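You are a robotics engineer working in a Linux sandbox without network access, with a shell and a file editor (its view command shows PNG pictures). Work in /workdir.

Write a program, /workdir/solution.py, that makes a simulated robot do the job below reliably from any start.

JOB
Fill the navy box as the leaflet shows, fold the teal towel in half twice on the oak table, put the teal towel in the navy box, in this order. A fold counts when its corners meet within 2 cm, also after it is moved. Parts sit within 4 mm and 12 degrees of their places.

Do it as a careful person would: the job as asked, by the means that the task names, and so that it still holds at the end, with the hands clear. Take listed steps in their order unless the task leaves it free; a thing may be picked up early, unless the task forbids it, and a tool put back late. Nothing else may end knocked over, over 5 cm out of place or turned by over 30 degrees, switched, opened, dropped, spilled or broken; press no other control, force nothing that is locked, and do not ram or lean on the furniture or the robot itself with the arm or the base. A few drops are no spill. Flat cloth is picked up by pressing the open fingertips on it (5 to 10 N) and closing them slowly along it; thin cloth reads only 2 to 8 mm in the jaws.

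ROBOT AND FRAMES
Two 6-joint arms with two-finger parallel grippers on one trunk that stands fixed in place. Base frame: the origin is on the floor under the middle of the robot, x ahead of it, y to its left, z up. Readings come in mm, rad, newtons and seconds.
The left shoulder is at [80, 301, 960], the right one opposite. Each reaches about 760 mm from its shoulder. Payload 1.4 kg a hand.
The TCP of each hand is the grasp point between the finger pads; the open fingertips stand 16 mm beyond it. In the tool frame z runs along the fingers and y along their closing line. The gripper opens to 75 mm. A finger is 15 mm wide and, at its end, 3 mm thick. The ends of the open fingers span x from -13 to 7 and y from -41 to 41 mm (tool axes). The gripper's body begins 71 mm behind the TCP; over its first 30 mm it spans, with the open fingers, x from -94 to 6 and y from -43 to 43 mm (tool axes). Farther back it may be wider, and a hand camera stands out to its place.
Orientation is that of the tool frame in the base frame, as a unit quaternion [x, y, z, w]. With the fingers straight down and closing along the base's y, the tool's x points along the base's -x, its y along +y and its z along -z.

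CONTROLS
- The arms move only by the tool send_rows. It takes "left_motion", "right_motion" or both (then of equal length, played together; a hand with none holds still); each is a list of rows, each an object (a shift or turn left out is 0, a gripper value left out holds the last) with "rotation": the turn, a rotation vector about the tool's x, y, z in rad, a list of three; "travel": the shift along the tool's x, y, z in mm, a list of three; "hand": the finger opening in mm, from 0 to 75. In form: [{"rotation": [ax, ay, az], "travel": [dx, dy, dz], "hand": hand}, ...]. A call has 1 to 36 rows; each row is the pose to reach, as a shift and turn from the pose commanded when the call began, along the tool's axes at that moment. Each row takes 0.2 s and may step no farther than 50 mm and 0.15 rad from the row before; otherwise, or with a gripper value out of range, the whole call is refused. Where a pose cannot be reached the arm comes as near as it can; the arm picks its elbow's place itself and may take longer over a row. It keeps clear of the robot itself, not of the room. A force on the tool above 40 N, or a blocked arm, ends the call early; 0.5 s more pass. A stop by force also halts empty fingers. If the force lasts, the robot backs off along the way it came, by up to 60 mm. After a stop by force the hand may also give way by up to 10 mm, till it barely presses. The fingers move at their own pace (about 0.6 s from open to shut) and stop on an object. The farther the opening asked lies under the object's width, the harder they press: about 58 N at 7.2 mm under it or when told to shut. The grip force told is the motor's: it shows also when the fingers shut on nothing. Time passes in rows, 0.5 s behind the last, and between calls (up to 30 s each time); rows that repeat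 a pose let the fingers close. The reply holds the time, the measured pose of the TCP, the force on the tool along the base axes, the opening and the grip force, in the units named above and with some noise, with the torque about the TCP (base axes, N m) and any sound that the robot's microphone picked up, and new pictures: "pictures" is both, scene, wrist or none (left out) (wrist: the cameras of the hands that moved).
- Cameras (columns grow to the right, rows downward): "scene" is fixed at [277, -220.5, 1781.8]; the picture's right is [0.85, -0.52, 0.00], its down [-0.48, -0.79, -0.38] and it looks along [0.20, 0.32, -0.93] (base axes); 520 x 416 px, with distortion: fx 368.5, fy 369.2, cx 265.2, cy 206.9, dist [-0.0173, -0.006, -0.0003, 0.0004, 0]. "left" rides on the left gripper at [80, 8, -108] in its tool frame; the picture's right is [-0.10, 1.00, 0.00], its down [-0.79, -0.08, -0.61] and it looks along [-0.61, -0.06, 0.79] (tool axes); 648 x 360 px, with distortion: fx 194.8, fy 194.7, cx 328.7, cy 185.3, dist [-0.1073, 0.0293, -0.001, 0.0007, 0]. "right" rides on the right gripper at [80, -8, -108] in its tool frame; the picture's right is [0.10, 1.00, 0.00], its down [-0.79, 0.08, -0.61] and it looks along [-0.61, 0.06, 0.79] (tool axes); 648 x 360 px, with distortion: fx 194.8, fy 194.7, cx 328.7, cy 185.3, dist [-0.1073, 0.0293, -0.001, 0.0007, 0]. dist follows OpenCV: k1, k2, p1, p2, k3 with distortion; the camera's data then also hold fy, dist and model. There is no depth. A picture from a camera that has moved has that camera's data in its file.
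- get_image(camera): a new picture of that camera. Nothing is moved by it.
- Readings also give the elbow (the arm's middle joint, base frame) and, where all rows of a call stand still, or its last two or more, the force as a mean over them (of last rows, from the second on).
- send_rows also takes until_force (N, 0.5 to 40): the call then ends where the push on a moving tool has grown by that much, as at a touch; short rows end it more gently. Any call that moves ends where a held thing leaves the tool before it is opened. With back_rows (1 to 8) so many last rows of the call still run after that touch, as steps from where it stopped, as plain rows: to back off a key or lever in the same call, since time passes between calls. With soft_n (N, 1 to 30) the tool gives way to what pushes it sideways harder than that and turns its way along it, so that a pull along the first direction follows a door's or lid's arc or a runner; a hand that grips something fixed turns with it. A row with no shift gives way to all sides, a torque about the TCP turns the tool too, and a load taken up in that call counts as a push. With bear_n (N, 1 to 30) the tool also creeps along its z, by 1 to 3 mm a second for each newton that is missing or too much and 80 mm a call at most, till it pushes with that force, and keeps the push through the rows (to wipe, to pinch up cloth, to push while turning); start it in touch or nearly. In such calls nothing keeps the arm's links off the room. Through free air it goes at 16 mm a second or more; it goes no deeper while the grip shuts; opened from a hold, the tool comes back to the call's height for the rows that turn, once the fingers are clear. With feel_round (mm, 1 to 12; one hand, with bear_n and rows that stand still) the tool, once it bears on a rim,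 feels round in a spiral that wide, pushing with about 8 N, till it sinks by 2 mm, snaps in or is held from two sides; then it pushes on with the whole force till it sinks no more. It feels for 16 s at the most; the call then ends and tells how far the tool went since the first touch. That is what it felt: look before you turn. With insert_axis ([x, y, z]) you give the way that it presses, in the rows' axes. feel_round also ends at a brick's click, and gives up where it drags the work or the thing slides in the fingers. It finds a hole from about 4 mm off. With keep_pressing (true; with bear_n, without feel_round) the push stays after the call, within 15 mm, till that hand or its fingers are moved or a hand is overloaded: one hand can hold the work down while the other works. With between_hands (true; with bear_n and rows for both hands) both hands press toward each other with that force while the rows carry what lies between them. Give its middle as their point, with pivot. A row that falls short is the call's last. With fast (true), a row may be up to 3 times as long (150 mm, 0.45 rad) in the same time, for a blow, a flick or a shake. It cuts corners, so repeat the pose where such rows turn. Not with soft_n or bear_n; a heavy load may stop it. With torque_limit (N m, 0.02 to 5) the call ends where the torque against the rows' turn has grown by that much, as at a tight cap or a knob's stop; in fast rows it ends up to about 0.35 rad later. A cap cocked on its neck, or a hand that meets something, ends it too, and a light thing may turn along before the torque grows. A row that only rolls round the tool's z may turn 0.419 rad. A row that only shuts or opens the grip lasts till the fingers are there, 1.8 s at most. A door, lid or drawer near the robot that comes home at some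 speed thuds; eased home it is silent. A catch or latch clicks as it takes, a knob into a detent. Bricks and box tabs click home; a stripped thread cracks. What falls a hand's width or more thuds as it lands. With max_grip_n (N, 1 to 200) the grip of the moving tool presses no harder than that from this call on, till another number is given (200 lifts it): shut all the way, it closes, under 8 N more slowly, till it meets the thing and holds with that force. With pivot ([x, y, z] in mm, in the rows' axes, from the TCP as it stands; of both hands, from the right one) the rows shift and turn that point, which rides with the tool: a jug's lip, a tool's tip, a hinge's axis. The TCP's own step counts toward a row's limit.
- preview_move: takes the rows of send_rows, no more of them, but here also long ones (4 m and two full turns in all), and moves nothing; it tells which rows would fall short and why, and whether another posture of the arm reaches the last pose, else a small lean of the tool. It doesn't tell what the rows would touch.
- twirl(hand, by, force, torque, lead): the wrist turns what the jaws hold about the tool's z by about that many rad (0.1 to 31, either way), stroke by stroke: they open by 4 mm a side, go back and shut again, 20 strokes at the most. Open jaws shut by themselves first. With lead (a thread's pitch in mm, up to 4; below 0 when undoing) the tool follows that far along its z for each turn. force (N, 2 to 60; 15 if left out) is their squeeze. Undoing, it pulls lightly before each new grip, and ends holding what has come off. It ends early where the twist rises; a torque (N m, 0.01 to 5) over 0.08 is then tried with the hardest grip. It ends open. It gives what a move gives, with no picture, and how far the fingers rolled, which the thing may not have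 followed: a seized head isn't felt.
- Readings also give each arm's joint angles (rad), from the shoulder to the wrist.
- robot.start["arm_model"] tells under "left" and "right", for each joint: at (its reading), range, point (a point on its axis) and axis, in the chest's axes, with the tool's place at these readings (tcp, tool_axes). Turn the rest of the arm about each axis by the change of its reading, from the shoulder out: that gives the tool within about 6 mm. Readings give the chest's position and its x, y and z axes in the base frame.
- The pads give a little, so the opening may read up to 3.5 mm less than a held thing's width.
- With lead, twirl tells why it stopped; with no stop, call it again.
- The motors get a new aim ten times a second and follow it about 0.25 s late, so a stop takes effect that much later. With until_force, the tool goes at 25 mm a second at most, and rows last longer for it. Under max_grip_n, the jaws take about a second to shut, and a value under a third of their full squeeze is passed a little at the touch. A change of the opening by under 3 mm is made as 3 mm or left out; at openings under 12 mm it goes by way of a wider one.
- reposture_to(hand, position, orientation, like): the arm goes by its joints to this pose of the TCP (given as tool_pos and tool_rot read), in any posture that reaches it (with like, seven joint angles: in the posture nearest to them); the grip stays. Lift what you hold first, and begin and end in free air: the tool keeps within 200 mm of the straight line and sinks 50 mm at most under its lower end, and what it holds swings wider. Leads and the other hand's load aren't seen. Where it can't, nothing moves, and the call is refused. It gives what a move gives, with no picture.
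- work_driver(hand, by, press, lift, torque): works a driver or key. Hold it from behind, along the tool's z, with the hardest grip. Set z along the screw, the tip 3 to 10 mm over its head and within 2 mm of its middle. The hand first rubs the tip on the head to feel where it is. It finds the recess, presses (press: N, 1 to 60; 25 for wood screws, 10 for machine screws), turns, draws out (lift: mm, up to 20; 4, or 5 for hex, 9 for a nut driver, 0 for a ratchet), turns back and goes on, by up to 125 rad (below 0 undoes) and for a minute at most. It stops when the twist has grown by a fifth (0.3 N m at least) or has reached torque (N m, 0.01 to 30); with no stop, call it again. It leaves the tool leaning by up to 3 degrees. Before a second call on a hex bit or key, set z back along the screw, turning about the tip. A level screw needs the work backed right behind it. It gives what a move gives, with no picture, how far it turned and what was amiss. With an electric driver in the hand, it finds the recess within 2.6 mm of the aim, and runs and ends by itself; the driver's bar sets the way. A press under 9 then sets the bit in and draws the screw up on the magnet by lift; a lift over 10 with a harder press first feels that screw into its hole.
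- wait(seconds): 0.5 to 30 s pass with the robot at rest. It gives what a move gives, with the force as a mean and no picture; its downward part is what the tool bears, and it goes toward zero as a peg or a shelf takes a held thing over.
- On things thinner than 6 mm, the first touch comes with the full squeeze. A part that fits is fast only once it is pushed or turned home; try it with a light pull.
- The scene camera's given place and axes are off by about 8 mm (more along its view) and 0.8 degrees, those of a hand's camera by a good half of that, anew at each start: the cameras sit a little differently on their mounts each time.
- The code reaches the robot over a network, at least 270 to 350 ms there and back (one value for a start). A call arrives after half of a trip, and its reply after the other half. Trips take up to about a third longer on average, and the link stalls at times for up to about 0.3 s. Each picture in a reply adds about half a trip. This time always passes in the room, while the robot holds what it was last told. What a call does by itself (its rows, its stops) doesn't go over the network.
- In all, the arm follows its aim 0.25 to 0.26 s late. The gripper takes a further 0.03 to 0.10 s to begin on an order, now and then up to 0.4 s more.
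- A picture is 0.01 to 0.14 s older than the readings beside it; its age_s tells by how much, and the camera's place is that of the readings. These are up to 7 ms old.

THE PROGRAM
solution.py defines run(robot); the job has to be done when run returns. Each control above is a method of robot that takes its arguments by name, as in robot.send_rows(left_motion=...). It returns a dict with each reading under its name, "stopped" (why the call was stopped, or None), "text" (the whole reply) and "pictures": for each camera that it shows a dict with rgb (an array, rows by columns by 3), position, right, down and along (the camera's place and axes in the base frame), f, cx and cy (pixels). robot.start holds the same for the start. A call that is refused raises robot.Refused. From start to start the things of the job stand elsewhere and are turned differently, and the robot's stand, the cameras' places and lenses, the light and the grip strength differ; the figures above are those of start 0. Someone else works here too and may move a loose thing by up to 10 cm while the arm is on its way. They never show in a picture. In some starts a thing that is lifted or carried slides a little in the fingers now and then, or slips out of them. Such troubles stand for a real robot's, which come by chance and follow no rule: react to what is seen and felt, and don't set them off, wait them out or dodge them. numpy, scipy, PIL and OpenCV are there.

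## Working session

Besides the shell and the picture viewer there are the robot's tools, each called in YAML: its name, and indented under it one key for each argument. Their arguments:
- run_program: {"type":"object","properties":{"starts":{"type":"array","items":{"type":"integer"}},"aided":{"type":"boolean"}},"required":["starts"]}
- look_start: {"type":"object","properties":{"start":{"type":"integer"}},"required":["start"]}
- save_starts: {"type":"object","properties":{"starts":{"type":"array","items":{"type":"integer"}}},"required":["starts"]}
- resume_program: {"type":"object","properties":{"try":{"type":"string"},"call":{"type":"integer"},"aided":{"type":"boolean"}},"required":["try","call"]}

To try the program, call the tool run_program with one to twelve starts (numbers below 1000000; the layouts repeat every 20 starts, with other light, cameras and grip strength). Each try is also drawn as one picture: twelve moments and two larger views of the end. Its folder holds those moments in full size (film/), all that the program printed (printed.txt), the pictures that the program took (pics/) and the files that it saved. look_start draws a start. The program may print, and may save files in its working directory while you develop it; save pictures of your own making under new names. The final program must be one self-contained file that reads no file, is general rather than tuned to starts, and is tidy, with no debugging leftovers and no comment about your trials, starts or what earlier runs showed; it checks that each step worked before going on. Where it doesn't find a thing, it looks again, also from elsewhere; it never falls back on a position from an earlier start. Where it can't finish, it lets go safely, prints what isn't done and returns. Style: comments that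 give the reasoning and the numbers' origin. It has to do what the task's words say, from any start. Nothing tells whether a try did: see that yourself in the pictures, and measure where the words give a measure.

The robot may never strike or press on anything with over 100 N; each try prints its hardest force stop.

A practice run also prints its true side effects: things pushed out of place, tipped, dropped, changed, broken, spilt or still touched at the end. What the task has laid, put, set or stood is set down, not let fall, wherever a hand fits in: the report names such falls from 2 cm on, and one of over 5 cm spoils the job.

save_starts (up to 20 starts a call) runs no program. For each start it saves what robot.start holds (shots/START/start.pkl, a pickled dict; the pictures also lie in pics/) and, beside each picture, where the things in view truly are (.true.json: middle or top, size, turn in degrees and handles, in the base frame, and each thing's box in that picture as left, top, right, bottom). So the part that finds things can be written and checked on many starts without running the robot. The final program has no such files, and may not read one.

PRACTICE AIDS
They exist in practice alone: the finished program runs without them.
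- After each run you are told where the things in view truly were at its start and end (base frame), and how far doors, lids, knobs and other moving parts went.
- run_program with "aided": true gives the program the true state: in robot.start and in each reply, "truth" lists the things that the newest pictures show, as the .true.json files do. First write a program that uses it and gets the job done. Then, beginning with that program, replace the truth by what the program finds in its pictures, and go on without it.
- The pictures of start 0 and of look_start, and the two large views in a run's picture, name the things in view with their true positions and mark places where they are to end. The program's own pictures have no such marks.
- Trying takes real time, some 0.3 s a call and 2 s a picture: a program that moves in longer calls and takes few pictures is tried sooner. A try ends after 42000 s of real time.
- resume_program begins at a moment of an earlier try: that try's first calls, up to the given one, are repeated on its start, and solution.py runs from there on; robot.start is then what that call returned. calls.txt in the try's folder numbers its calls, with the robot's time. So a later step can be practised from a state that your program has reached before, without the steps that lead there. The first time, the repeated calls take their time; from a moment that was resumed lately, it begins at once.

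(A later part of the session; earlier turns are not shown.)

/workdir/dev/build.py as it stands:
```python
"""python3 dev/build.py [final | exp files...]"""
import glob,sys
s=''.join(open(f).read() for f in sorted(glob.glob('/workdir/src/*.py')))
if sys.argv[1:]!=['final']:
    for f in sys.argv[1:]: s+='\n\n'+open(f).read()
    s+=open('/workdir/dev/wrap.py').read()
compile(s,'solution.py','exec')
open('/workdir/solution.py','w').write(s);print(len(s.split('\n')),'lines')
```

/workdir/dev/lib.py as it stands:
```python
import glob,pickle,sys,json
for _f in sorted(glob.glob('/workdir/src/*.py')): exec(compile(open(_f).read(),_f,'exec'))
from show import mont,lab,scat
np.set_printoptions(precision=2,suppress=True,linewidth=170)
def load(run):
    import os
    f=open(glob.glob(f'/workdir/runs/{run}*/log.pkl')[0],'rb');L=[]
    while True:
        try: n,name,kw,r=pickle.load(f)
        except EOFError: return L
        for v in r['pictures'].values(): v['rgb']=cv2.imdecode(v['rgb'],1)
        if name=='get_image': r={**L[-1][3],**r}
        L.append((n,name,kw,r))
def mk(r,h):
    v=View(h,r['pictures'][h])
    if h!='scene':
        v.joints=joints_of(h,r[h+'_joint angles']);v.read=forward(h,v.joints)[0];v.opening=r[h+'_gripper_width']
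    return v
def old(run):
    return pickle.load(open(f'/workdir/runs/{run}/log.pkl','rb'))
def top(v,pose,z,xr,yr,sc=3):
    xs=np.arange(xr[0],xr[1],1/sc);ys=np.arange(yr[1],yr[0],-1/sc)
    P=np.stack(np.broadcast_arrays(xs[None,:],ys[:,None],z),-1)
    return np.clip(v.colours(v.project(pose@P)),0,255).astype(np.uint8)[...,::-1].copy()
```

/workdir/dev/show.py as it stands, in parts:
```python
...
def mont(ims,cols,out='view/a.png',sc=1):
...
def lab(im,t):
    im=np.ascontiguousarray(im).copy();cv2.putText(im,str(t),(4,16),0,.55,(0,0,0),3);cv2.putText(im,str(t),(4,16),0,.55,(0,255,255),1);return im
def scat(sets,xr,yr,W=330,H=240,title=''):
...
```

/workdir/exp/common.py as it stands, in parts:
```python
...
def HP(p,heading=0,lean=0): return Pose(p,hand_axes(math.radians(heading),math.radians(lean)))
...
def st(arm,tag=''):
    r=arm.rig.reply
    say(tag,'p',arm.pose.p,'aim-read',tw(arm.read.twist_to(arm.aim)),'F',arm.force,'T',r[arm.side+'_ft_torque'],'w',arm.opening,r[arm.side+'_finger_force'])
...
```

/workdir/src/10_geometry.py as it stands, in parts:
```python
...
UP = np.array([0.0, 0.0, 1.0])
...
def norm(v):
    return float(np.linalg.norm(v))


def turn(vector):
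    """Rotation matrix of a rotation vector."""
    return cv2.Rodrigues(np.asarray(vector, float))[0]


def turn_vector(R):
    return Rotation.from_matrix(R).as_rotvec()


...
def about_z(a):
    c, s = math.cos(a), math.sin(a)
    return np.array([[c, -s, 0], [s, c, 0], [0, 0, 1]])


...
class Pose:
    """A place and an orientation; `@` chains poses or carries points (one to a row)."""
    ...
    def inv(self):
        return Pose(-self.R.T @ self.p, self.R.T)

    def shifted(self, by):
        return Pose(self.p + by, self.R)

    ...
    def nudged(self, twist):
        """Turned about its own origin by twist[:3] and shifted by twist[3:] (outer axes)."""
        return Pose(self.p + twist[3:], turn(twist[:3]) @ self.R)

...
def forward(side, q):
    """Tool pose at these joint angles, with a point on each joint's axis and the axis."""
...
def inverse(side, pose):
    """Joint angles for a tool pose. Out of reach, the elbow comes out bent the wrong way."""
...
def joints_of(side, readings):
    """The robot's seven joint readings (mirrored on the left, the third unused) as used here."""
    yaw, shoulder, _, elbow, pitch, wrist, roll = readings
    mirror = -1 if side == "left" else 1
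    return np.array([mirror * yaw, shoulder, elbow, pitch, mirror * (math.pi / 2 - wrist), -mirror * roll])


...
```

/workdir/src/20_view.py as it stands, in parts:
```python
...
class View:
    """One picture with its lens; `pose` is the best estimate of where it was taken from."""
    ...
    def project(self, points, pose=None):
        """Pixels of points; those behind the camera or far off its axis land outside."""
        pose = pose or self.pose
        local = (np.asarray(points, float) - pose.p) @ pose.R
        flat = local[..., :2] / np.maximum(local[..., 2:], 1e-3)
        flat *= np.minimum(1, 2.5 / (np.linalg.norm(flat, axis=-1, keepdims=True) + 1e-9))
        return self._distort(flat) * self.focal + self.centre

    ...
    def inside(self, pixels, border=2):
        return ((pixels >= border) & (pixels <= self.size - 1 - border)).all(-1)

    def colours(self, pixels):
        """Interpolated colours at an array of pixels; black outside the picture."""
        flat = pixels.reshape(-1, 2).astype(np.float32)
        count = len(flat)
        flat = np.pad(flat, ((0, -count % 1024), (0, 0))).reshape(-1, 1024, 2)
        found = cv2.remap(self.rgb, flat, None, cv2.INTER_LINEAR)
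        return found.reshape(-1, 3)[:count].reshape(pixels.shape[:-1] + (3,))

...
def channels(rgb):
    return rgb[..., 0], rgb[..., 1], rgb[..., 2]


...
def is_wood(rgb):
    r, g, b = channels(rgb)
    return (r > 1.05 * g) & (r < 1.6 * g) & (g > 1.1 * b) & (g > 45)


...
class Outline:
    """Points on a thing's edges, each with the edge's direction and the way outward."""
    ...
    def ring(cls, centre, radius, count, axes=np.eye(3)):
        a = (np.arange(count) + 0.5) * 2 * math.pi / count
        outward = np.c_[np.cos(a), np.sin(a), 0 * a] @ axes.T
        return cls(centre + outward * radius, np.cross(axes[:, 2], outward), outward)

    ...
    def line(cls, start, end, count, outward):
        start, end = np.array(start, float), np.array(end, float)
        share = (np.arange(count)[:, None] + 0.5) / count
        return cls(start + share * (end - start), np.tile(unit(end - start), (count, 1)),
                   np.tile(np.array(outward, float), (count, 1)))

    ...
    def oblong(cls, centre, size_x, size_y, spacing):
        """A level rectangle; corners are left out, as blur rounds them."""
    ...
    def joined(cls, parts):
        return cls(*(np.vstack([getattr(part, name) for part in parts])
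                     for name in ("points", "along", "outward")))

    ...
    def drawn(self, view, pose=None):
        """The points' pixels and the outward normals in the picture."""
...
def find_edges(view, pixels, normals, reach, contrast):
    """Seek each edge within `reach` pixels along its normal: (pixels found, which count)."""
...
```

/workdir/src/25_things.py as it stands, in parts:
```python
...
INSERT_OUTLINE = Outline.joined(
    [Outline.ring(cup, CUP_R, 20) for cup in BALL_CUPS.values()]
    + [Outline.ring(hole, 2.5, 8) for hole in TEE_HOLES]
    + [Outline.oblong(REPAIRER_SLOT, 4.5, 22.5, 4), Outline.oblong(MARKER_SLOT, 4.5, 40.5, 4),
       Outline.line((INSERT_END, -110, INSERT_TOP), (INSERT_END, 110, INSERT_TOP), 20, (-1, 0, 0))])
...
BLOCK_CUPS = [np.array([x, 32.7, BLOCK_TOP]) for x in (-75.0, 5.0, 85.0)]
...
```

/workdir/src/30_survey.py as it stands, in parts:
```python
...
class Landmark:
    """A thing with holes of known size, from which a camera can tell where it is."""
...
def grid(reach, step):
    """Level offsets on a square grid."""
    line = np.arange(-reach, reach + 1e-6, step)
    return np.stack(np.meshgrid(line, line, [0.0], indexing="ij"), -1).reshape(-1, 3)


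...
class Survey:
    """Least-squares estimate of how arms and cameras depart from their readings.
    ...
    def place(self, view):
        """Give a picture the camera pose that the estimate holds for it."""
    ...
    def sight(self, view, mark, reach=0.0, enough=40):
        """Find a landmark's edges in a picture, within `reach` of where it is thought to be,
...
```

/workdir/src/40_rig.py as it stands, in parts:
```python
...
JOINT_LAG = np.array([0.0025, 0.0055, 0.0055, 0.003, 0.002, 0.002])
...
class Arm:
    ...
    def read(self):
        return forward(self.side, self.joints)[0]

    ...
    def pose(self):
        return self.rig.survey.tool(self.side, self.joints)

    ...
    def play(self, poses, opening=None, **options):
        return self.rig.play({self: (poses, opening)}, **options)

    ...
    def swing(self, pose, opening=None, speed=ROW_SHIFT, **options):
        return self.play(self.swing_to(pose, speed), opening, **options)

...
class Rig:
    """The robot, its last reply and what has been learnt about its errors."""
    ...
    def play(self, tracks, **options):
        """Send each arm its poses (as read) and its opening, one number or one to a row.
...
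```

```bash
cd /workdir
cat dev/lag.py; ls runs; cat > dev/x.py <<'E'
from lib import *
def lags(run):
    L=load(run);aim={s:forward(s,joints_of(s,L[0][3][s+'_joint angles']))[0] for s in('left','right')};prev=L[0][3];out=[]
    for n,name,kw,r in L[1:]:
        if name!='send_rows': continue
        for s in aim:
            if s+'_motion' not in kw: continue
            P=[aim[s]@Pose(w.get('travel',[0,0,0]),turn(w.get('rotation',[0,0,0]))) for w in kw[s+'_motion']]
            q=joints_of(s,r[s+'_joint angles']);qa=[inverse(s,p) for p in [aim[s]]+P]
            aim[s]=P[-1]
            if r['stopped'] or 'out of reach' in r['text'] or 'bear_n' in kw: return out
            d=qa[-1]-qa[max(-len(qa),-4)];last=qa[-1]-qa[-2]
            if np.abs(r[s+'_ft_force']).max()<2.5 and r[s+'_finger_force']<5: out.append((s,n,q,qa[-1]-q,d,last))
        prev=r
    return out
for run in ('006','007','016'):
    try: o=lags(run)
    except Exception as e: print(run,e);continue
    for s in('left','right'):
        print(run,s)
        for j in range(6):
            for sg in(1,-1):
                v=[(x[3][j]*1000) for x in o if x[0]==s and x[4][j]*sg>.02 and x[5][j]*sg>0]
                print('  j',j,sg,np.round(v[:14],1)) if run=='007' and v else None
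E
python3 dev/x.py
```

```text
from lib import *
S=[[] for j in range(6)]
for run in sys.argv[1:]:
  L=load(run)
  def rd(r,h): return forward(h,joints_of(h,r[h+'_joint angles']))[0]
  for h,c in(('left','b'),('right','r')):
    aim=rd(L[0][3],h);q0=inverse(h,aim);D=[]
    for n,name,kw,r in L[1:]:
        if name!="send_rows": continue
        q=inverse(h,rd(r,h))
        if name=='send_rows' and h+'_motion' in kw:
            row=kw[h+'_motion'][-1];aim=aim@Pose(row['travel'],turn(row['rotation']));qa=inverse(h,aim)
            D.append((qa-q0,qa-q))
        q0=q
    D=np.array(D)*1000
    for j in range(6): S[j].append((np.clip(D[:,0,j],-28,28),D[:,1,j]))
mont([scat(S[j],(-30,30,5),(-15,15,5),title=f'J{j+1}') for j in range(6)],3)
002_start0
003_start12
003_start3
003_start8
004_start12
005_start3
006_start3
007_start3
008_start3
009_start3
010_start3
011_start3
012_start3
013_start3
014_start3
015_start3
016_start3
017_start3
018_start3
019_start3
020_start3
021_start3
022_start3
006 left
006 right
007 left
  j 0 1 [ 3.1  3.3 -0.1 -0.2]
  j 0 -1 [-7.9]
  j 1 1 [-0.9  4.5 10.3]
  j 1 -1 [-4.7 -3.9 -6.7  0.4]
  j 2 1 [12.   6.6  0.6  5.6 -3.7]
  j 2 -1 [-5.5  1.3]
  j 3 1 [ 4.5 -2.   5.2]
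  j 3 -1 [-5.8 -6.2  2.1 -3.7 -4.   0.1]
  j 4 1 [1.8]
  j 4 -1 [-0.9 -5. ]
  j 5 1 [6.4]
  j 5 -1 [-0.1 -0.5 -7.3  0.7]
007 right
  j 0 1 [3.2 5.2]
  j 0 -1 [-0.  -2.2 -4.9 -5.6 -8.1 -3.5]
  j 1 1 [7.5]
  j 1 -1 [-3.5 -8.7 -9.  -4.9 -5.7]
  j 2 1 [-0.4 -2.5 11.1 -2.9  1.5  5. ]
  j 2 -1 [-8.9]
  j 3 1 [0.5 2.3 8.3]
  j 3 -1 [  4.2   1.1  -3.  -10.7]
  j 4 1 [2.]
  j 4 -1 [-1.9 -2.7]
  j 5 1 [2.8 2.6 2.4 8.6]
  j 5 -1 [-4.7 -3.1 -0.9 -5. ]
016 left
016 right
```

```bash
cd /workdir && cat > exp/r.py <<'E'
def run(robot):
    rig=Rig(robot);R=rig.right;rng=np.random.default_rng(1);log=[]
    for P in (HP([370,-275,850],0,0),HP([450,-380,850],80,15),HP([480,-60,880],20,20)):
        R.swing(P,10);lag=JOINT_LAG
        for k in range(26):
            d=[[0,0,8],[0,0,-8],[0,0,-2],[0,0,-2]][k%4] if k<8 else rng.normal(size=3)*[.7,2,5][k%3]
            q=R.joints;G=R.read.shifted(np.array(d,float));lead=inverse('right',R.aim)-q;rows=[];q0=q;A=R.read
            n=max(1,math.ceil(norm(d)/3))
            for i in range(n):
                g=inverse('right',Pose(A.p+(G.p-A.p)*(i+1)/n,P.R));lead=np.clip(lead+(g-q)*10,-lag,lag);q=g;rows.append(forward('right',g+lead)[0])
            R.play(rows);q1=R.joints;e=R.read.p-G.p;st1=inverse('right',R.aim)-q1
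            if k%5==4: R.play([R.aim]*2)
            log.append((d,e,g-q0,q1-q0,st1,R.joints-q1))
    _pickle.dump(log,open('lag.pkl','wb'))
E
python3 dev/build.py exp/common.py exp/r.py
```

```text
963 lines
```

run_program:
  starts: [3,8]

```text
start 3: the program ran to its end; ended at 120 s after 96 calls; force stops 0; side effects: none; picture: runs/023_start3/film.png
truly, at the start (base frame, mm): white gift ball middle [634.0, 341.0, 761.0], turned -126.0 degrees; yellow gift ball middle [635.0, 433.0, 761.0], turned 81.0 degrees; pink gift ball middle [538.0, 486.0, 761.0], turned 173.0 degrees; orange golf tee middle [349.0, 337.0, 781.0], turned -92.0 degrees; orange golf tee middle [384.0, 337.0, 781.0], turned -92.0 degrees; orange golf tee middle [420.0, 335.0, 781.0], turned -92.0 degrees; orange golf tee middle [456.0, 334.0, 781.0], turned -92.0 degrees; silver pitch repairer middle [504.0, 331.0, 782.0], turned -92.0 degrees; red ball marker middle [554.0, 329.0, 766.0], turned -92.0 degrees; teal towel middle [476.0, 81.0, 743.0], its own corners [[322.0, 271.0, 743.0], [342.0, -109.0, 743.0], [620.0, -105.0, 743.0], [601.0, 275.0, 745.0]], 100% lying open; oak table top [640.0, 50.0, 740.0], turned -90.0 degrees; navy box top [561.0, -285.0, 746.0], turned -90.0 degrees; wooden stock block middle [457.0, 370.0, 751.0], turned -92.0 degrees; navy box middle [500.0, -285.0, 757.0], turned -90.0 degrees
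truly, at the end (base frame, mm): white gift ball middle [634.0, 341.0, 761.0], turned -126.0 degrees; yellow gift ball middle [635.0, 433.0, 761.0], turned 81.0 degrees; pink gift ball middle [538.0, 486.0, 761.0], turned 173.0 degrees; orange golf tee middle [349.0, 337.0, 781.0], turned -92.0 degrees; orange golf tee middle [384.0, 337.0, 781.0], turned -92.0 degrees; orange golf tee middle [420.0, 335.0, 781.0], turned -92.0 degrees; orange golf tee middle [456.0, 334.0, 781.0], turned -92.0 degrees; silver pitch repairer middle [504.0, 331.0, 782.0], turned -92.0 degrees; red ball marker middle [554.0, 329.0, 766.0], turned -92.0 degrees; teal towel middle [476.0, 81.0, 743.0], its own corners [[322.0, 271.0, 743.0], [342.0, -109.0, 743.0], [620.0, -105.0, 743.0], [601.0, 275.0, 745.0]], 100% lying open; oak table top [640.0, 50.0, 740.0], turned -90.0 degrees; navy box top [561.0, -285.0, 746.0], turned -90.0 degrees; navy box middle [500.0, -285.0, 757.0], turned -90.0 degrees; wooden stock block middle [457.0, 370.0, 751.0], turned -92.0 degrees; leaflet middle [855.0, 67.0, 873.0], turned -96.0 degrees

start 8: the program ran to its end; ended at 125 s after 96 calls; force stops 0; side effects: none; picture: runs/023_start8/film.png
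truly, at the start (base frame, mm): white gift ball middle [649.0, 503.0, 761.0], turned -113.0 degrees; yellow gift ball middle [612.0, 366.0, 761.0], turned -71.0 degrees; pink gift ball middle [415.0, 590.0, 761.0], turned 15.0 degrees; orange golf tee middle [315.0, 342.0, 781.0], turned -90.0 degrees; orange golf tee middle [350.0, 342.0, 781.0], turned -90.0 degrees; orange golf tee middle [386.0, 342.0, 781.0], turned -90.0 degrees; orange golf tee middle [422.0, 342.0, 781.0], turned -90.0 degrees; silver pitch repairer middle [470.0, 341.0, 782.0], turned -90.0 degrees; red ball marker middle [520.0, 341.0, 766.0], turned -90.0 degrees; teal towel middle [506.0, 89.0, 743.0], its own corners [[352.0, 279.0, 743.0], [372.0, -101.0, 743.0], [651.0, -96.0, 743.0], [630.0, 284.0, 745.0]], 100% lying open; oak table top [590.0, 50.0, 740.0], turned -90.0 degrees; navy box top [511.0, -285.0, 746.0], turned -90.0 degrees; wooden stock block middle [421.0, 379.0, 751.0], turned -90.0 degrees; navy box middle [450.0, -285.0, 757.0], turned -90.0 degrees
truly, at the end (base frame, mm): white gift ball middle [649.0, 503.0, 761.0], turned -113.0 degrees; yellow gift ball middle [612.0, 366.0, 761.0], turned -71.0 degrees; pink gift ball middle [415.0, 590.0, 761.0], turned 15.0 degrees; orange golf tee middle [315.0, 342.0, 781.0], turned -90.0 degrees; orange golf tee middle [350.0, 342.0, 781.0], turned -90.0 degrees; orange golf tee middle [386.0, 342.0, 781.0], turned -90.0 degrees; orange golf tee middle [422.0, 342.0, 781.0], turned -90.0 degrees; silver pitch repairer middle [470.0, 341.0, 782.0], turned -90.0 degrees; red ball marker middle [520.0, 341.0, 766.0], turned -90.0 degrees; teal towel middle [506.0, 89.0, 743.0], its own corners [[352.0, 279.0, 743.0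], [372.0, -101.0, 743.0], [651.0, -96.0, 743.0], [630.0, 284.0, 745.0]], 100% lying open; oak table top [590.0, 50.0, 740.0], turned -90.0 degrees; navy box top [511.0, -285.0, 746.0], turned -90.0 degrees; wooden stock block middle [421.0, 379.0, 751.0], turned -90.0 degrees; navy box middle [450.0, -285.0, 757.0], turned -90.0 degrees; leaflet middle [764.0, 177.0, 873.0], turned -92.0 degrees
```

```bash
cd /workdir && cat > dev/x.py <<'E'
from lib import *
ims=[]
for f in sorted(glob.glob('runs/023*/lag.pkl')):
    L=pickle.load(open(f,'rb'));d,e,want,got,st,creep=[np.array([x[i] for x in L],float) for i in range(6)]
    print(f,'rms',np.sqrt((e**2).mean(0)),'max',np.abs(e).max(0),'creep',np.abs(creep).max(0)*1000)
    print(e[:8].T)
    ims+=[scat([(np.clip(got[i*26:i*26+26,j]*1000,-11,11),st[i*26:i*26+26,j]*1000) for i in range(3)],(-12,12,4),(-10,10,5),title=f'J{j+1}') for j in range(6)]
ims=[cv2.resize(i,None,fx=.55,fy=.55,interpolation=cv2.INTER_AREA) for i in ims]
mont(ims,6)
E
python3 dev/x.py
```

```text
runs/023_start3/lag.pkl rms [0.78 0.69 0.83] max [1.9  2.1  2.28] creep [2. 2. 2. 2. 0. 2.]
[[ 1.23 -0.63 -0.27 -1.25  0.38 -1.49 -1.62 -0.3 ]
 [-0.9   0.07 -0.11 -0.09  0.05  0.92 -0.12 -0.64]
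 [-0.81 -0.22 -0.31 -0.12 -1.66 -0.06 -1.56 -0.13]]
runs/023_start8/lag.pkl rms [0.71 0.7  0.92] max [1.55 1.76 2.65] creep [2. 2. 2. 2. 2. 2.]
[[-0.35 -0.4  -1.28 -0.95  0.59 -0.66 -0.09 -1.15]
 [-1.27 -1.1  -0.7  -0.77 -0.28 -0.32 -0.   -0.44]
 [-0.84 -0.42 -0.85 -0.85 -0.43 -0.41  0.43 -1.17]]
```

View /workdir/view/a.png

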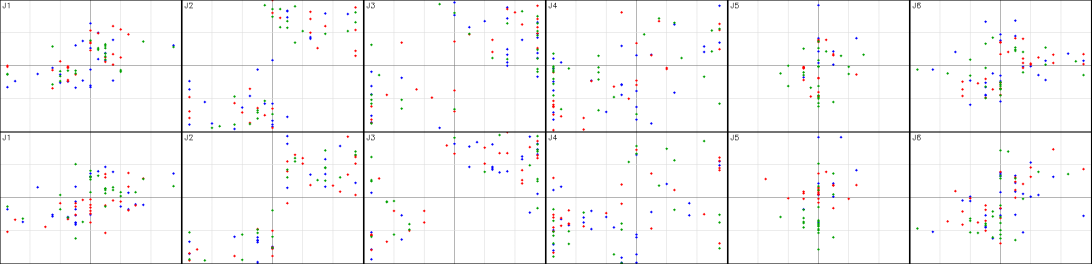

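```bash
cd /workdir && cat > dev/x.py <<'E'
from lib import *
np.set_printoptions(precision=4)
L=load('023_start3')
for n,name,kw,r in L[6:16]: print(r['right_joint angles'],r['right_tool_pos'],r['right_tool_rot'],np.round(forward('right',joints_of('right',r['right_joint angles']))[0].p-r['right_tool_pos'],1),r['chest position'])
Q=np.array([r['right_joint angles'] for _,_,_,r in L]);print([np.unique(np.round(np.diff(np.unique(Q[:,j])),4))[:4] for j in range(7)])
E=np.array([forward('right',joints_of('right',r['right_joint angles']))[0].p-r['right_tool_pos'] for _,_,_,r in L]);print(E.mean(0),E.std(0))
E=np.array([r['left_tool_pos']+r['left_tool_rot']+r['left_joint angles'] for _,_,_,r in L]);print(E.std(0))
L=load('021')
for n,name,kw,r in L[1:]:
    if name=='get_image' and n<95:
        v=mk(r,'right');P=Pose(r['right_tool_pos'],Rotation.from_quat(r['right_tool_rot']).as_matrix());m=P.inv()@v.told;m2=v.read.inv()@v.told
        print(m.p.round(2),(turn_vector(m.R)*1000).round(1),m2.p.round(2),(turn_vector(m2.R)*1000).round(1),r['pictures']['right']['position'],r['pictures']['right']['right'])
E
python3 dev/x.py
```

```text
[0.072, 0.422, 0.0, 1.831, 0.888, 1.571, 0.075] [371.4, -274.3, 852.7] [0.002, 1.0, 0.0, 0.0] [-0.1  0.  -0.1] [0.2, -0.0, 959.8]
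[0.072, 0.422, 0.0, 1.831, 0.888, 1.571, 0.075] [371.4, -274.3, 852.7] [0.002, 1.0, 0.0, 0.0] [-0.1  0.  -0.1] [0.2, -0.0, 959.8]
[0.075, 0.436, 0.0, 1.847, 0.864, 1.571, 0.077] [369.9, -273.5, 844.5] [0.001, 1.0, 0.0, -0.003] [-0.   0.1  0. ] [0.2, -0.0, 959.8]
[0.075, 0.435, 0.0, 1.864, 0.846, 1.571, 0.077] [368.3, -273.4, 841.4] [0.001, 1.0, 0.0, -0.001] [-0.1 -0.1 -0.4] [0.2, -0.0, 959.8]
[0.073, 0.435, 0.0, 1.873, 0.834, 1.571, 0.077] [368.1, -274.2, 838.8] [0.002, 1.0, 0.0, 0.0] [-0.2  0.1  0.1] [0.2, -0.0, 959.8]
[0.084, 0.44, 0.0, 1.859, 0.843, 1.571, 0.086] [370.3, -270.0, 840.3] [0.001, 1.0, 0.0, 0.0] [-0.4 -0.1 -0. ] [0.2, -0.0, 959.8]
[0.086, 0.44, 0.0, 1.859, 0.843, 1.571, 0.087] [370.0, -269.6, 840.4] [0.001, 1.0, 0.0, 0.0] [-0.2  0.1 -0.1] [0.2, -0.0, 959.8]
[0.086, 0.44, 0.0, 1.859, 0.843, 1.571, 0.087] [369.9, -269.6, 840.4] [0.001, 1.0, 0.0, 0.0] [-0.1  0.1 -0.1] [0.2, -0.0, 959.8]
[0.087, 0.436, 0.0, 1.866, 0.843, 1.571, 0.089] [367.9, -269.0, 840.3] [0.001, 1.0, 0.0, -0.002] [-0.1 -0.3 -0.1] [0.2, -0.0, 959.8]
[0.087, 0.433, 0.0, 1.855, 0.852, 1.569, 0.084] [369.4, -269.2, 843.1] [-0.001, 1.0, 0.0, 0.0] [0.5 0.2 0.4] [0.2, -0.0, 959.8]
[array([0.001, 0.002, 0.003, 0.004]), array([0.001, 0.002, 0.003, 0.004]), array([], dtype=float64), array([0.001, 0.002, 0.003, 0.004]), array([0.001, 0.002, 0.003, 0.004]), array([0.001, 0.002, 0.004, 0.005]), array([0.001, 0.002, 0.003, 0.004])]
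[0.002  0.0109 0.0499] [0.2647 0.2098 0.251 ]
[0.0199 0.0142 0.     0.     0.     0.0001 0.     0.0001 0.     0.     0.     0.     0.     0.    ]
[  80.23   -6.88 -107.03] [-533.  -485.9 1413.9] [  80.4    -7.01 -107.04] [-535.1 -484.9 1413.4] [247.6 -80.1 982.5] [-0.5985  0.8003  0.0371]
[  80.14   -7.21 -107.16] [-532.8 -483.6 1413.9] [  80.69   -6.98 -107.01] [-532.1 -482.3 1413.7] [258.2 -84.4 945.6] [-0.6155  0.7867  0.0463]
[  80.5    -7.66 -106.53] [-533.8 -486.8 1414.9] [  80.23   -7.63 -106.77] [-533.2 -485.3 1416.1] [257.5 -83.7 917.7] [-0.6157  0.7867  0.0465]
[  80.4    -7.14 -107.15] [-533.  -484.8 1413.3] [  80.27   -7.21 -107.31] [-534.  -486.  1414.5] [257.7 -83.7 917.2] [-0.6173  0.7854  0.0458]
[  80.42   -7.11 -107.15] [-535.7 -485.7 1412.6] [  80.31   -6.92 -107.27] [-532.3 -484.3 1414.3] [256.7 -86.2 958.2] [-0.616   0.7864  0.0449]
[  80.46   -7.4  -107.08] [-535.4 -485.1 1413.5] [  80.43   -7.37 -107.11] [-533.9 -485.5 1416.2] [ 284.2 -285.2  960.4] [-0.1136  0.9933  0.0212]
[  80.62   -7.54 -106.9 ] [-535.8 -485.  1415.9] [  80.55   -7.26 -107.03] [-533.4 -484.1 1416.7] [ 283.  -285.8  938. ] [-0.1134  0.9933  0.0232]
[  80.37   -7.03 -107.04] [-533.8 -484.5 1413.8] [  80.38   -7.03 -107.14] [-534.9 -485.1 1414.6] [ 284.3 -285.5  928.7] [-0.1154  0.9931  0.0222]
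```

```bash
cd /workdir
cat > dev/x.py <<'E'
from lib import *
ims=[]
for run,ns,c in(('021',(77,81,85,89,93),(305,122,355,212)),('021',(112,121),(305,85,355,175))):
  for n,name,kw,r in load(run):
    if n in ns and r['pictures']: ims.append(lab(cv2.resize(r['pictures']['right']['rgb'][c[1]:c[3],c[0]:c[2],::-1],None,fx=3.6,fy=3.6,interpolation=cv2.INTER_CUBIC),str(n)))
mont(ims,7)
E
python3 dev/x.py
```

```text
(no output)
```

View /workdir/view/a.png

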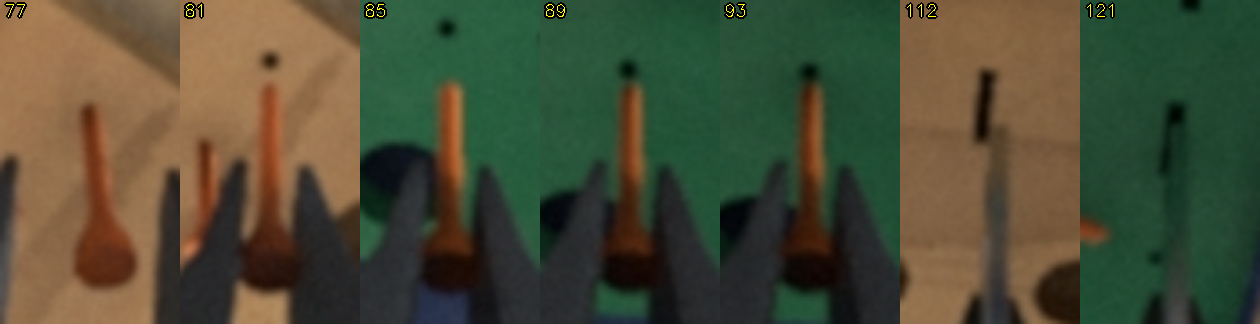

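```bash
cd /workdir
ls shots/0 shots/0/pics; python3 -c "
import json;t=json.load(open('shots/0/pics/000_scene.true.json'));print(str(t)[:900])"
```

```text
shots/0:
pics
start.pkl

shots/0/pics:
000_left.json
000_left.png
000_left.true.json
000_right.json
000_right.png
000_right.true.json
000_scene.json
000_scene.png
000_scene.true.json
{'time_s': 0.0, 'things': [{'name': 'white gift ball', 'centre': [735.0, 385.0, 761.0], 'size': [43.0, 43.0, 43.0], 'yaw': 12.0, 'tilt': 0, 'foot_top_z': [740.0, 783.0], 'box': [284, 108, 297, 121]}, {'name': 'yellow gift ball', 'centre': [394.0, 487.0, 761.0], 'size': [43.0, 43.0, 43.0], 'yaw': -163.0, 'tilt': 0, 'foot_top_z': [740.0, 783.0]}, {'name': 'pink gift ball', 'centre': [489.0, 522.0, 761.0], 'size': [43.0, 43.0, 43.0], 'yaw': -95.0, 'tilt': 0, 'foot_top_z': [740.0, 783.0], 'box': [203, 111, 213, 123]}, {'name': 'orange golf tee', 'centre': [384.0, 335.0, 781.0], 'size': [12.0, 12.0, 70.0], 'yaw': -91.0, 'tilt': 2, 'foot_top_z': [746.0, 816.0], 'box': [200, 164, 205, 175]}, {'name': 'orange golf tee', 'centre': [419.0, 336.0, 781.0], 'size': [12.0, 12.0, 70.0], 'yaw': -91.0, 'tilt': 2, 'foot_top_z': [746.0, 816.0], 'box': [210, 158, 215, 170]}, {'name': 'orange golf tee', 'cen
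```

save_starts:
  starts: [20,21,22,23,24,25,26,27,28,29,30,31,32,33,34,35,36,37,38,39]

```text
shots/20: start.pkl, pics/000_scene.true.json, pics/000_right.true.json, pics/000_left.true.json
shots/21: start.pkl, pics/000_scene.true.json, pics/000_right.true.json, pics/000_left.true.json
shots/22: start.pkl, pics/000_scene.true.json, pics/000_right.true.json, pics/000_left.true.json
shots/23: start.pkl, pics/000_scene.true.json, pics/000_right.true.json, pics/000_left.true.json
shots/24: start.pkl, pics/000_scene.true.json, pics/000_right.true.json, pics/000_left.true.json
shots/25: start.pkl, pics/000_scene.true.json, pics/000_right.true.json, pics/000_left.true.json
shots/26: start.pkl, pics/000_scene.true.json, pics/000_right.true.json, pics/000_left.true.json
shots/27: start.pkl, pics/000_scene.true.json, pics/000_right.true.json, pics/000_left.true.json
shots/28: start.pkl, pics/000_scene.true.json, pics/000_right.true.json, pics/000_left.true.json
shots/29: start.pkl, pics/000_scene.true.json, pics/000_right.true.json, pics/000_left.true.json
shots/30: start.pkl, pics/000_scene.true.json, pics/000_right.true.json, pics/000_left.true.json
shots/31: start.pkl, pics/000_scene.true.json, pics/000_right.true.json, pics/000_left.true.json
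shots/32: start.pkl, pics/000_scene.true.json, pics/000_right.true.json, pics/000_left.true.json
shots/33: start.pkl, pics/000_scene.true.json, pics/000_right.true.json, pics/000_left.true.json
shots/34: start.pkl, pics/000_scene.true.json, pics/000_right.true.json, pics/000_left.true.json
shots/35: start.pkl, pics/000_scene.true.json, pics/000_right.true.json, pics/000_left.true.json
shots/36: start.pkl, pics/000_scene.true.json, pics/000_right.true.json, pics/000_left.true.json
shots/37: start.pkl, pics/000_scene.true.json, pics/000_right.true.json, pics/000_left.true.json
shots/38: start.pkl, pics/000_scene.true.json, pics/000_right.true.json, pics/000_left.true.json
shots/39: start.pkl, pics/000_scene.true.json, pics/000_right.true.json, pics/000_left.true.json
```

```bash
cd /workdir && cat dev/show.py && cat > dev/x.py <<'E'
from lib import *
ims=[]
for s in range(20,40):
    st=pickle.load(open(f'shots/{s}/start.pkl','rb'));v=View('scene',st['pictures']['scene'])
    T=json.load(open(f'shots/{s}/pics/000_scene.true.json'))['things'];b=[t for t in T if t['name']=='navy box'][0]['centre']
    y0=b[1]-200
    im=top(v,Pose([0,0,0],about_z(-math.pi/2)),755,(-y0-1130,-y0),(150,900),.24)
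    ims.append(lab(im,f'{s} {np.round(v.told.p/10).astype(int)}'))
mont(ims,5)
E
python3 dev/x.py
```

```text
import pickle,cv2,numpy as np,sys
def mont(ims,cols,out='view/a.png',sc=1):
    ims=[cv2.resize(i,None,fx=sc,fy=sc,interpolation=cv2.INTER_CUBIC) if sc!=1 else i for i in ims]
    H=max(i.shape[0] for i in ims);W=max(i.shape[1] for i in ims)
    rows=(len(ims)+cols-1)//cols
    o=np.zeros((rows*H,cols*W,3),np.uint8)
    for k,i in enumerate(ims):
        if i.ndim==2: i=np.dstack([i]*3)
        o[k//cols*H:k//cols*H+i.shape[0],k%cols*W:k%cols*W+i.shape[1]]=i
    cv2.imwrite(out,o)
def lab(im,t):
    im=np.ascontiguousarray(im).copy();cv2.putText(im,str(t),(4,16),0,.55,(0,0,0),3);cv2.putText(im,str(t),(4,16),0,.55,(0,255,255),1);return im
def scat(sets,xr,yr,W=330,H=240,title=''):
    im=np.full((H,W,3),255,np.uint8)
    X=lambda x:int((x-xr[0])/(xr[1]-xr[0])*(W-1));Y=lambda y:int((yr[1]-y)/(yr[1]-yr[0])*(H-1))
    for x in np.arange(np.ceil(xr[0]/xr[2])*xr[2],xr[1],xr[2]): cv2.line(im,(X(x),0),(X(x),H),(120,)*3 if abs(x)<1e-9 else (220,)*3)
    for y in np.arange(np.ceil(yr[0]/yr[2])*yr[2],yr[1],yr[2]): cv2.line(im,(0,Y(y)),(W,Y(y)),(120,)*3 if abs(y)<1e-9 else (220,)*3)
    for (xs,ys),c in zip(sets,[(255,0,0),(0,0,255),(0,160,0),(0,0,0),(200,0,200),(0,150,200)]*5):
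        for x,y in zip(xs,ys): cv2.circle(im,(X(x),Y(y)),2,c,-1)
    cv2.putText(im,title,(4,14),0,.45,(0,0,0));cv2.rectangle(im,(0,0),(W-1,H-1),(0,0,0))
    return imTraceback (most recent call last):
  File "/workdir/dev/x.py", line 5, in <module>
    T=json.load(open(f'shots/{s}/pics/000_scene.true.json'))['things'];b=[t for t in T if t['name']=='navy box'][0]['centre']
                                                                         ~~~~~~~~~~~~~~~~~~~~~~~~~~~~~~~~~~~~~~~~~~^^^^^^^^^^
KeyError: 'centre'
```

View /workdir/view/a.png

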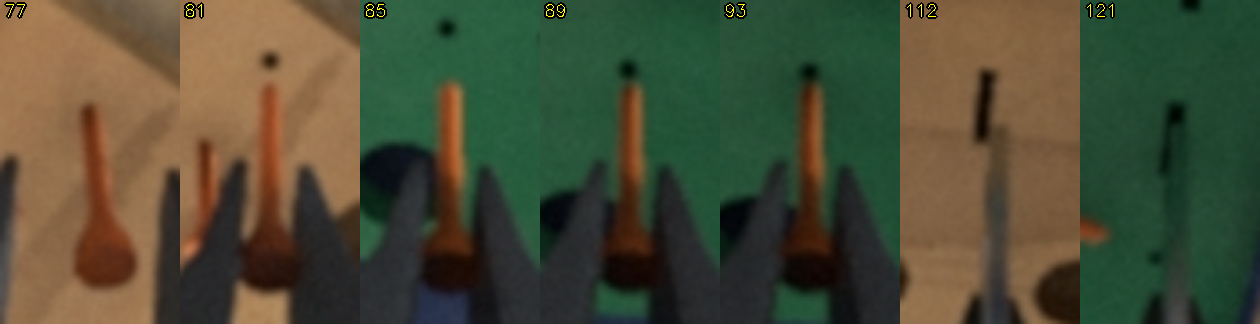

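```bash
cd /workdir && cat >> dev/lib.py <<'E'
def shot(s):
    st=pickle.load(open(f'/workdir/shots/{s}/start.pkl','rb'));T={}
    for c in('left','right','scene'):
        for t in json.load(open(f'/workdir/shots/{s}/pics/000_{c}.true.json'))['things']:
            if 'centre' in t: T[t['name']]=t
    return st,T
E
sed -i "s/st=pickle.load(open(f'shots\/{s}\/start.pkl','rb'));/st,T=shot(s);/; s/    T=json.load.*/    b=T['navy box']['centre']/" dev/x.py && python3 dev/x.py
```

```text
(no output)
```

View /workdir/view/a.png

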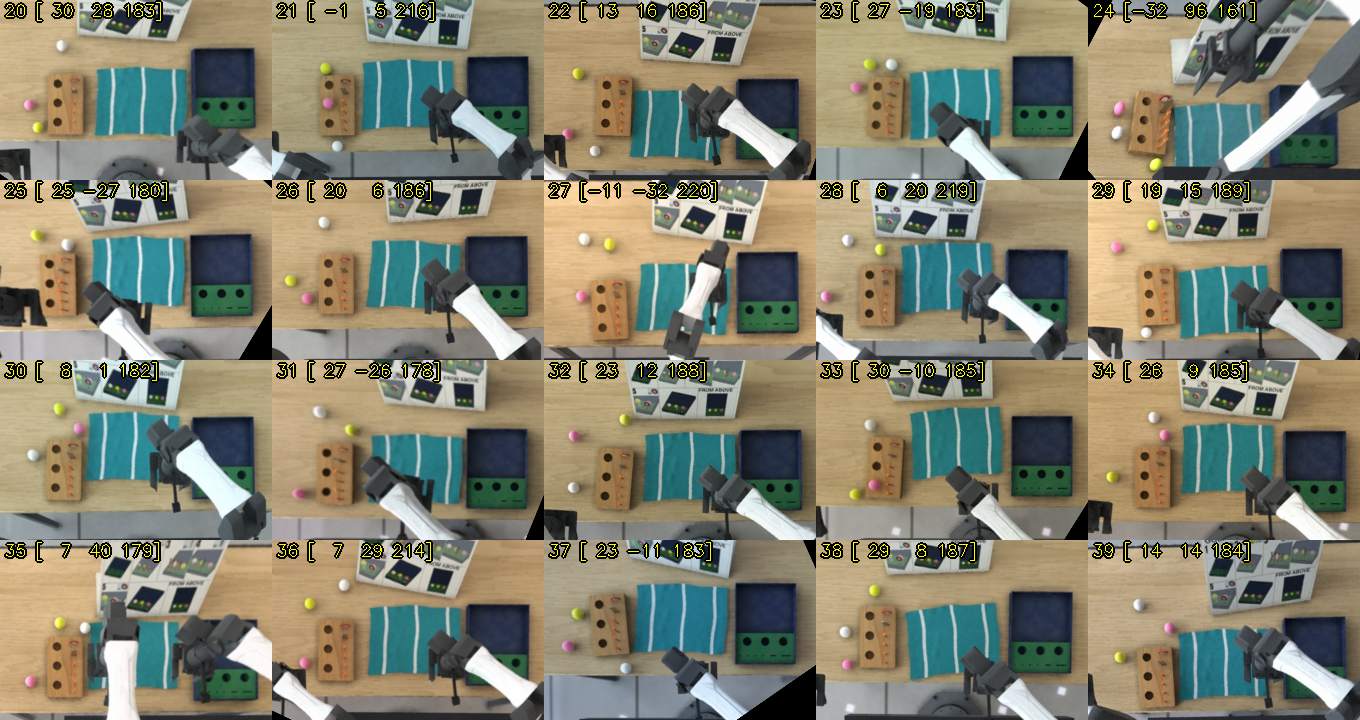

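```bash
cd /workdir && cat > dev/x.py <<'E'
from lib import *
D={}
for s in range(40):
  st,T=shot(s)
  for cam in ('scene',):
    v=View(cam,st['pictures'][cam]);
    def add(k,P):
        px=v.project(np.array(P,float).reshape(-1,3));c=v.colours(px[v.inside(px)])
        if len(c): D.setdefault(k,[]).append(np.median(c,0))
    if 'navy box' not in T or 'wooden stock block' not in T: continue
    b=np.array(T['navy box']['centre']);k=np.array(T['wooden stock block']['centre']);g=grid(1,.5)
    add('table',grid(250,25)*[.3,2,1]+[b[0]+190,b[1]+500,740])
    add('insert',g*[20,100,0]+b+[-110,0,9]);add('bay',g*50+b+[60,0,-11]);add('block',g*[100,8,0]+k+[0,-5,11]);add('cup',np.array(BLOCK_CUPS)+k-[0,0,11])
    add('towel',g*100+T['teal towel']['centre'])
    for c in('pink','yellow','white'):
        if c+' gift ball' in T:
            p=np.array(T[c+' gift ball']['centre']);px=v.project(p)+grid(9,1)[:,:2];C=v.colours(px);r,gg,bb=channels(C)
            sc={'pink':r-gg+(bb-gg),'yellow':gg-bb+(gg-r),'white':C.min(1)}[c];D.setdefault(c,[]).append(np.median(C[np.argsort(-sc)[:50]],0))
for k,c in D.items():
    c=np.array(c);q=[3,15,50,85,97];print(k.ljust(7),'max',np.percentile(c.max(1),q).round(),'r/g',np.percentile(c[:,0]/c[:,1],q),'b/g',np.percentile(c[:,2]/c[:,1],q))
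E
python3 dev/x.py
```

```text
table   max [140. 157. 172. 187. 195.] r/g [1.04 1.07 1.12 1.15 1.18] b/g [0.73 0.76 0.79 0.87 0.89]
insert  max [ 78.  84.  92. 214. 239.] r/g [0.41 0.43 0.46 0.92 1.  ] b/g [0.62 0.65 0.67 1.01 1.03]
bay     max [62. 64. 72. 79. 89.] r/g [0.72 0.75 0.82 0.84 0.95] b/g [1.05 1.38 1.46 1.54 1.61]
block   max [128. 146. 162. 172. 186.] r/g [1.22 1.27 1.32 1.38 1.41] b/g [0.61 0.63 0.66 0.69 0.71]
cup     max [ 38.  48.  79. 174. 189.] r/g [1.25 1.27 1.37 1.51 1.64] b/g [0.38 0.49 0.6  0.68 0.71]
towel   max [113. 117. 132. 141. 153.] r/g [0.31 0.32 0.34 0.46 0.6 ] b/g [1.01 1.03 1.07 1.11 1.19]
pink    max [155. 191. 218. 238. 251.] r/g [1.61 1.69 1.78 1.85 1.91] b/g [1.23 1.28 1.32 1.38 1.43]
yellow  max [182. 195. 220. 237. 247.] r/g [0.9  0.92 0.97 0.99 1.02] b/g [0.24 0.25 0.27 0.31 0.33]
white   max [206. 219. 242. 254. 255.] r/g [0.93 0.95 1.   1.01 1.02] b/g [0.95 0.97 0.99 1.01 1.04]
```

```bash
cd /workdir && cat > dev/x.py <<'E'
from lib import *
from scipy.optimize import least_squares
def is_navy(rgb):
    r,g,b=channels(rgb);return (b>1.12*g)&(b>1.2*r)&(b<130)
def rim(inner,outer):
    step=outer[...,0]-inner[...,0];return step/2,is_wood(outer)&(inner[...,2]>inner[...,0])&(step>25)
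def parts(eye,g):
    hx,hy,H,wall,cx,rx,end,cr,tr,sw,ys=g[0],g[1],g[2],g[3],g[4],g[5],g[6],g[7],g[8],g[9],g[10:16]
    O=[];I=[]
    for out,half,length in(((1,0,0),hx,hy),((-1,0,0),hx,hy),((0,1,0),hy,hx),((0,-1,0),hy,hx)):
        out=np.array(out,float);run=np.cross(UP,out)*(length-8);m=out*half+UP*(0 if eye@out>half else H)
        O.append(Outline.line(m-run,m+run,20,out))
        if out[0]<=0:
            m=out*(half-wall)+UP*(H if eye@out>half-wall else 26)
            a,b=(m-run,m+run) if out[0] else (m+[-152,0,0],m+[-43,0,0])
            I.append(Outline.line(a,b,12,-out))
    I+=[Outline.ring([cx,y,26],cr,20) for y in(-g[16],0,g[16])]+[Outline.ring([rx,y,26],tr,8) for y in ys[:4]]+[Outline.oblong(np.array([rx,ys[4],26]),sw,22.5,4),Outline.oblong(np.array([rx,ys[5],26]),sw,40.5,4),Outline.line((end,-110,26),(end,110,26),20,(-1,0,0))]
    return Outline.joined(O),Outline.joined(I)
g0=np.array([165,125,34,6,-71,-130,-37,18,2.5,4.5,103,72,41,10,-32,-87,75.])
V=[]
for run in('007','006'):
  L=load(run);S=Survey();box=Landmark(INSERT_OUTLINE,hole_in_insert,Pose([500,-285,740]),[1e-4]*6)
  for n,name,kw,r in L[1:]:
    if 'right' in r['pictures'] and name=='get_image' and n<30:
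        v=mk(r,'right');S.place(v)
        if v.pose.p[1]<-170 and S.sight(v,box,36): V.append((v,box.pose.inv()@v.pose))
for n,name,kw,r in load('021')[1:]:
    if n in(85,89,116,121,129) and name=='get_image':
        v=mk(r,'right')
        if S.sight(v,box,10): V.append((v,box.pose.inv()@v.pose))
print(len(V));g=g0.copy();P=[p for v,p in V]
for it,reach in enumerate((4,3,2,2)):
    obs=[]
    for (v,_),p in zip(V,P):
        for k,(o,c) in enumerate(zip(parts(p.p,g),(rim,hole_in_insert))):
            px,nm=o.drawn(v,p);f,ok=find_edges(v,px,nm,reach,c);obs.append((f,nm,ok))
    def res(x):
        R=[(x[:17]-g0)/np.r_[.05,.05,.3,1,[5]*13]*.3]
        for i,((v,_),p) in enumerate(zip(V,P)):
            q=p.nudged(x[17+6*i:23+6*i]*[1e-3,1e-3,1e-3,1,1,1])
            for k,o in enumerate(parts(p.p,x[:17])):
                f,nm,ok=obs[2*i+k];R.append(((v.project(o.points,q)-f)*nm).sum(1)[ok])
        return np.concatenate(R)
    s=least_squares(res,np.r_[g,np.zeros(6*len(V))],loss='cauchy',f_scale=.4,max_nfev=15);g=s.x[:17]
    P=[p.nudged(s.x[17+6*i:23+6*i]*[1e-3,1e-3,1e-3,1,1,1]) for i,p in enumerate(P)]
    print(g,np.median(np.abs(s.fun)))
E
python3 dev/x.py
```

```text
15
[ 165.    125.02   32.04    4.13  -73.39 -132.28  -39.19   17.93    2.44    4.22  102.83   71.82   40.86    9.97  -32.01  -86.93   74.89] 0.14494756528833885
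[ 165.    125.02   32.06    4.12  -73.38 -132.28  -39.19   17.93    2.44    4.22  102.85   71.83   40.88    9.95  -32.01  -86.92   74.91] 0.14510709874112704
[ 164.99  125.03   32.08    4.1   -73.37 -132.27  -39.16   17.94    2.44    4.22  102.85   71.84   40.88    9.95  -32.02  -86.96   74.93] 0.1455204745567206
[ 165.    125.02   32.01    4.13  -73.38 -132.27  -39.2    17.93    2.43    4.22  102.83   71.82   40.87    9.95  -32.01  -86.93   74.9 ] 0.14855566770763964
```

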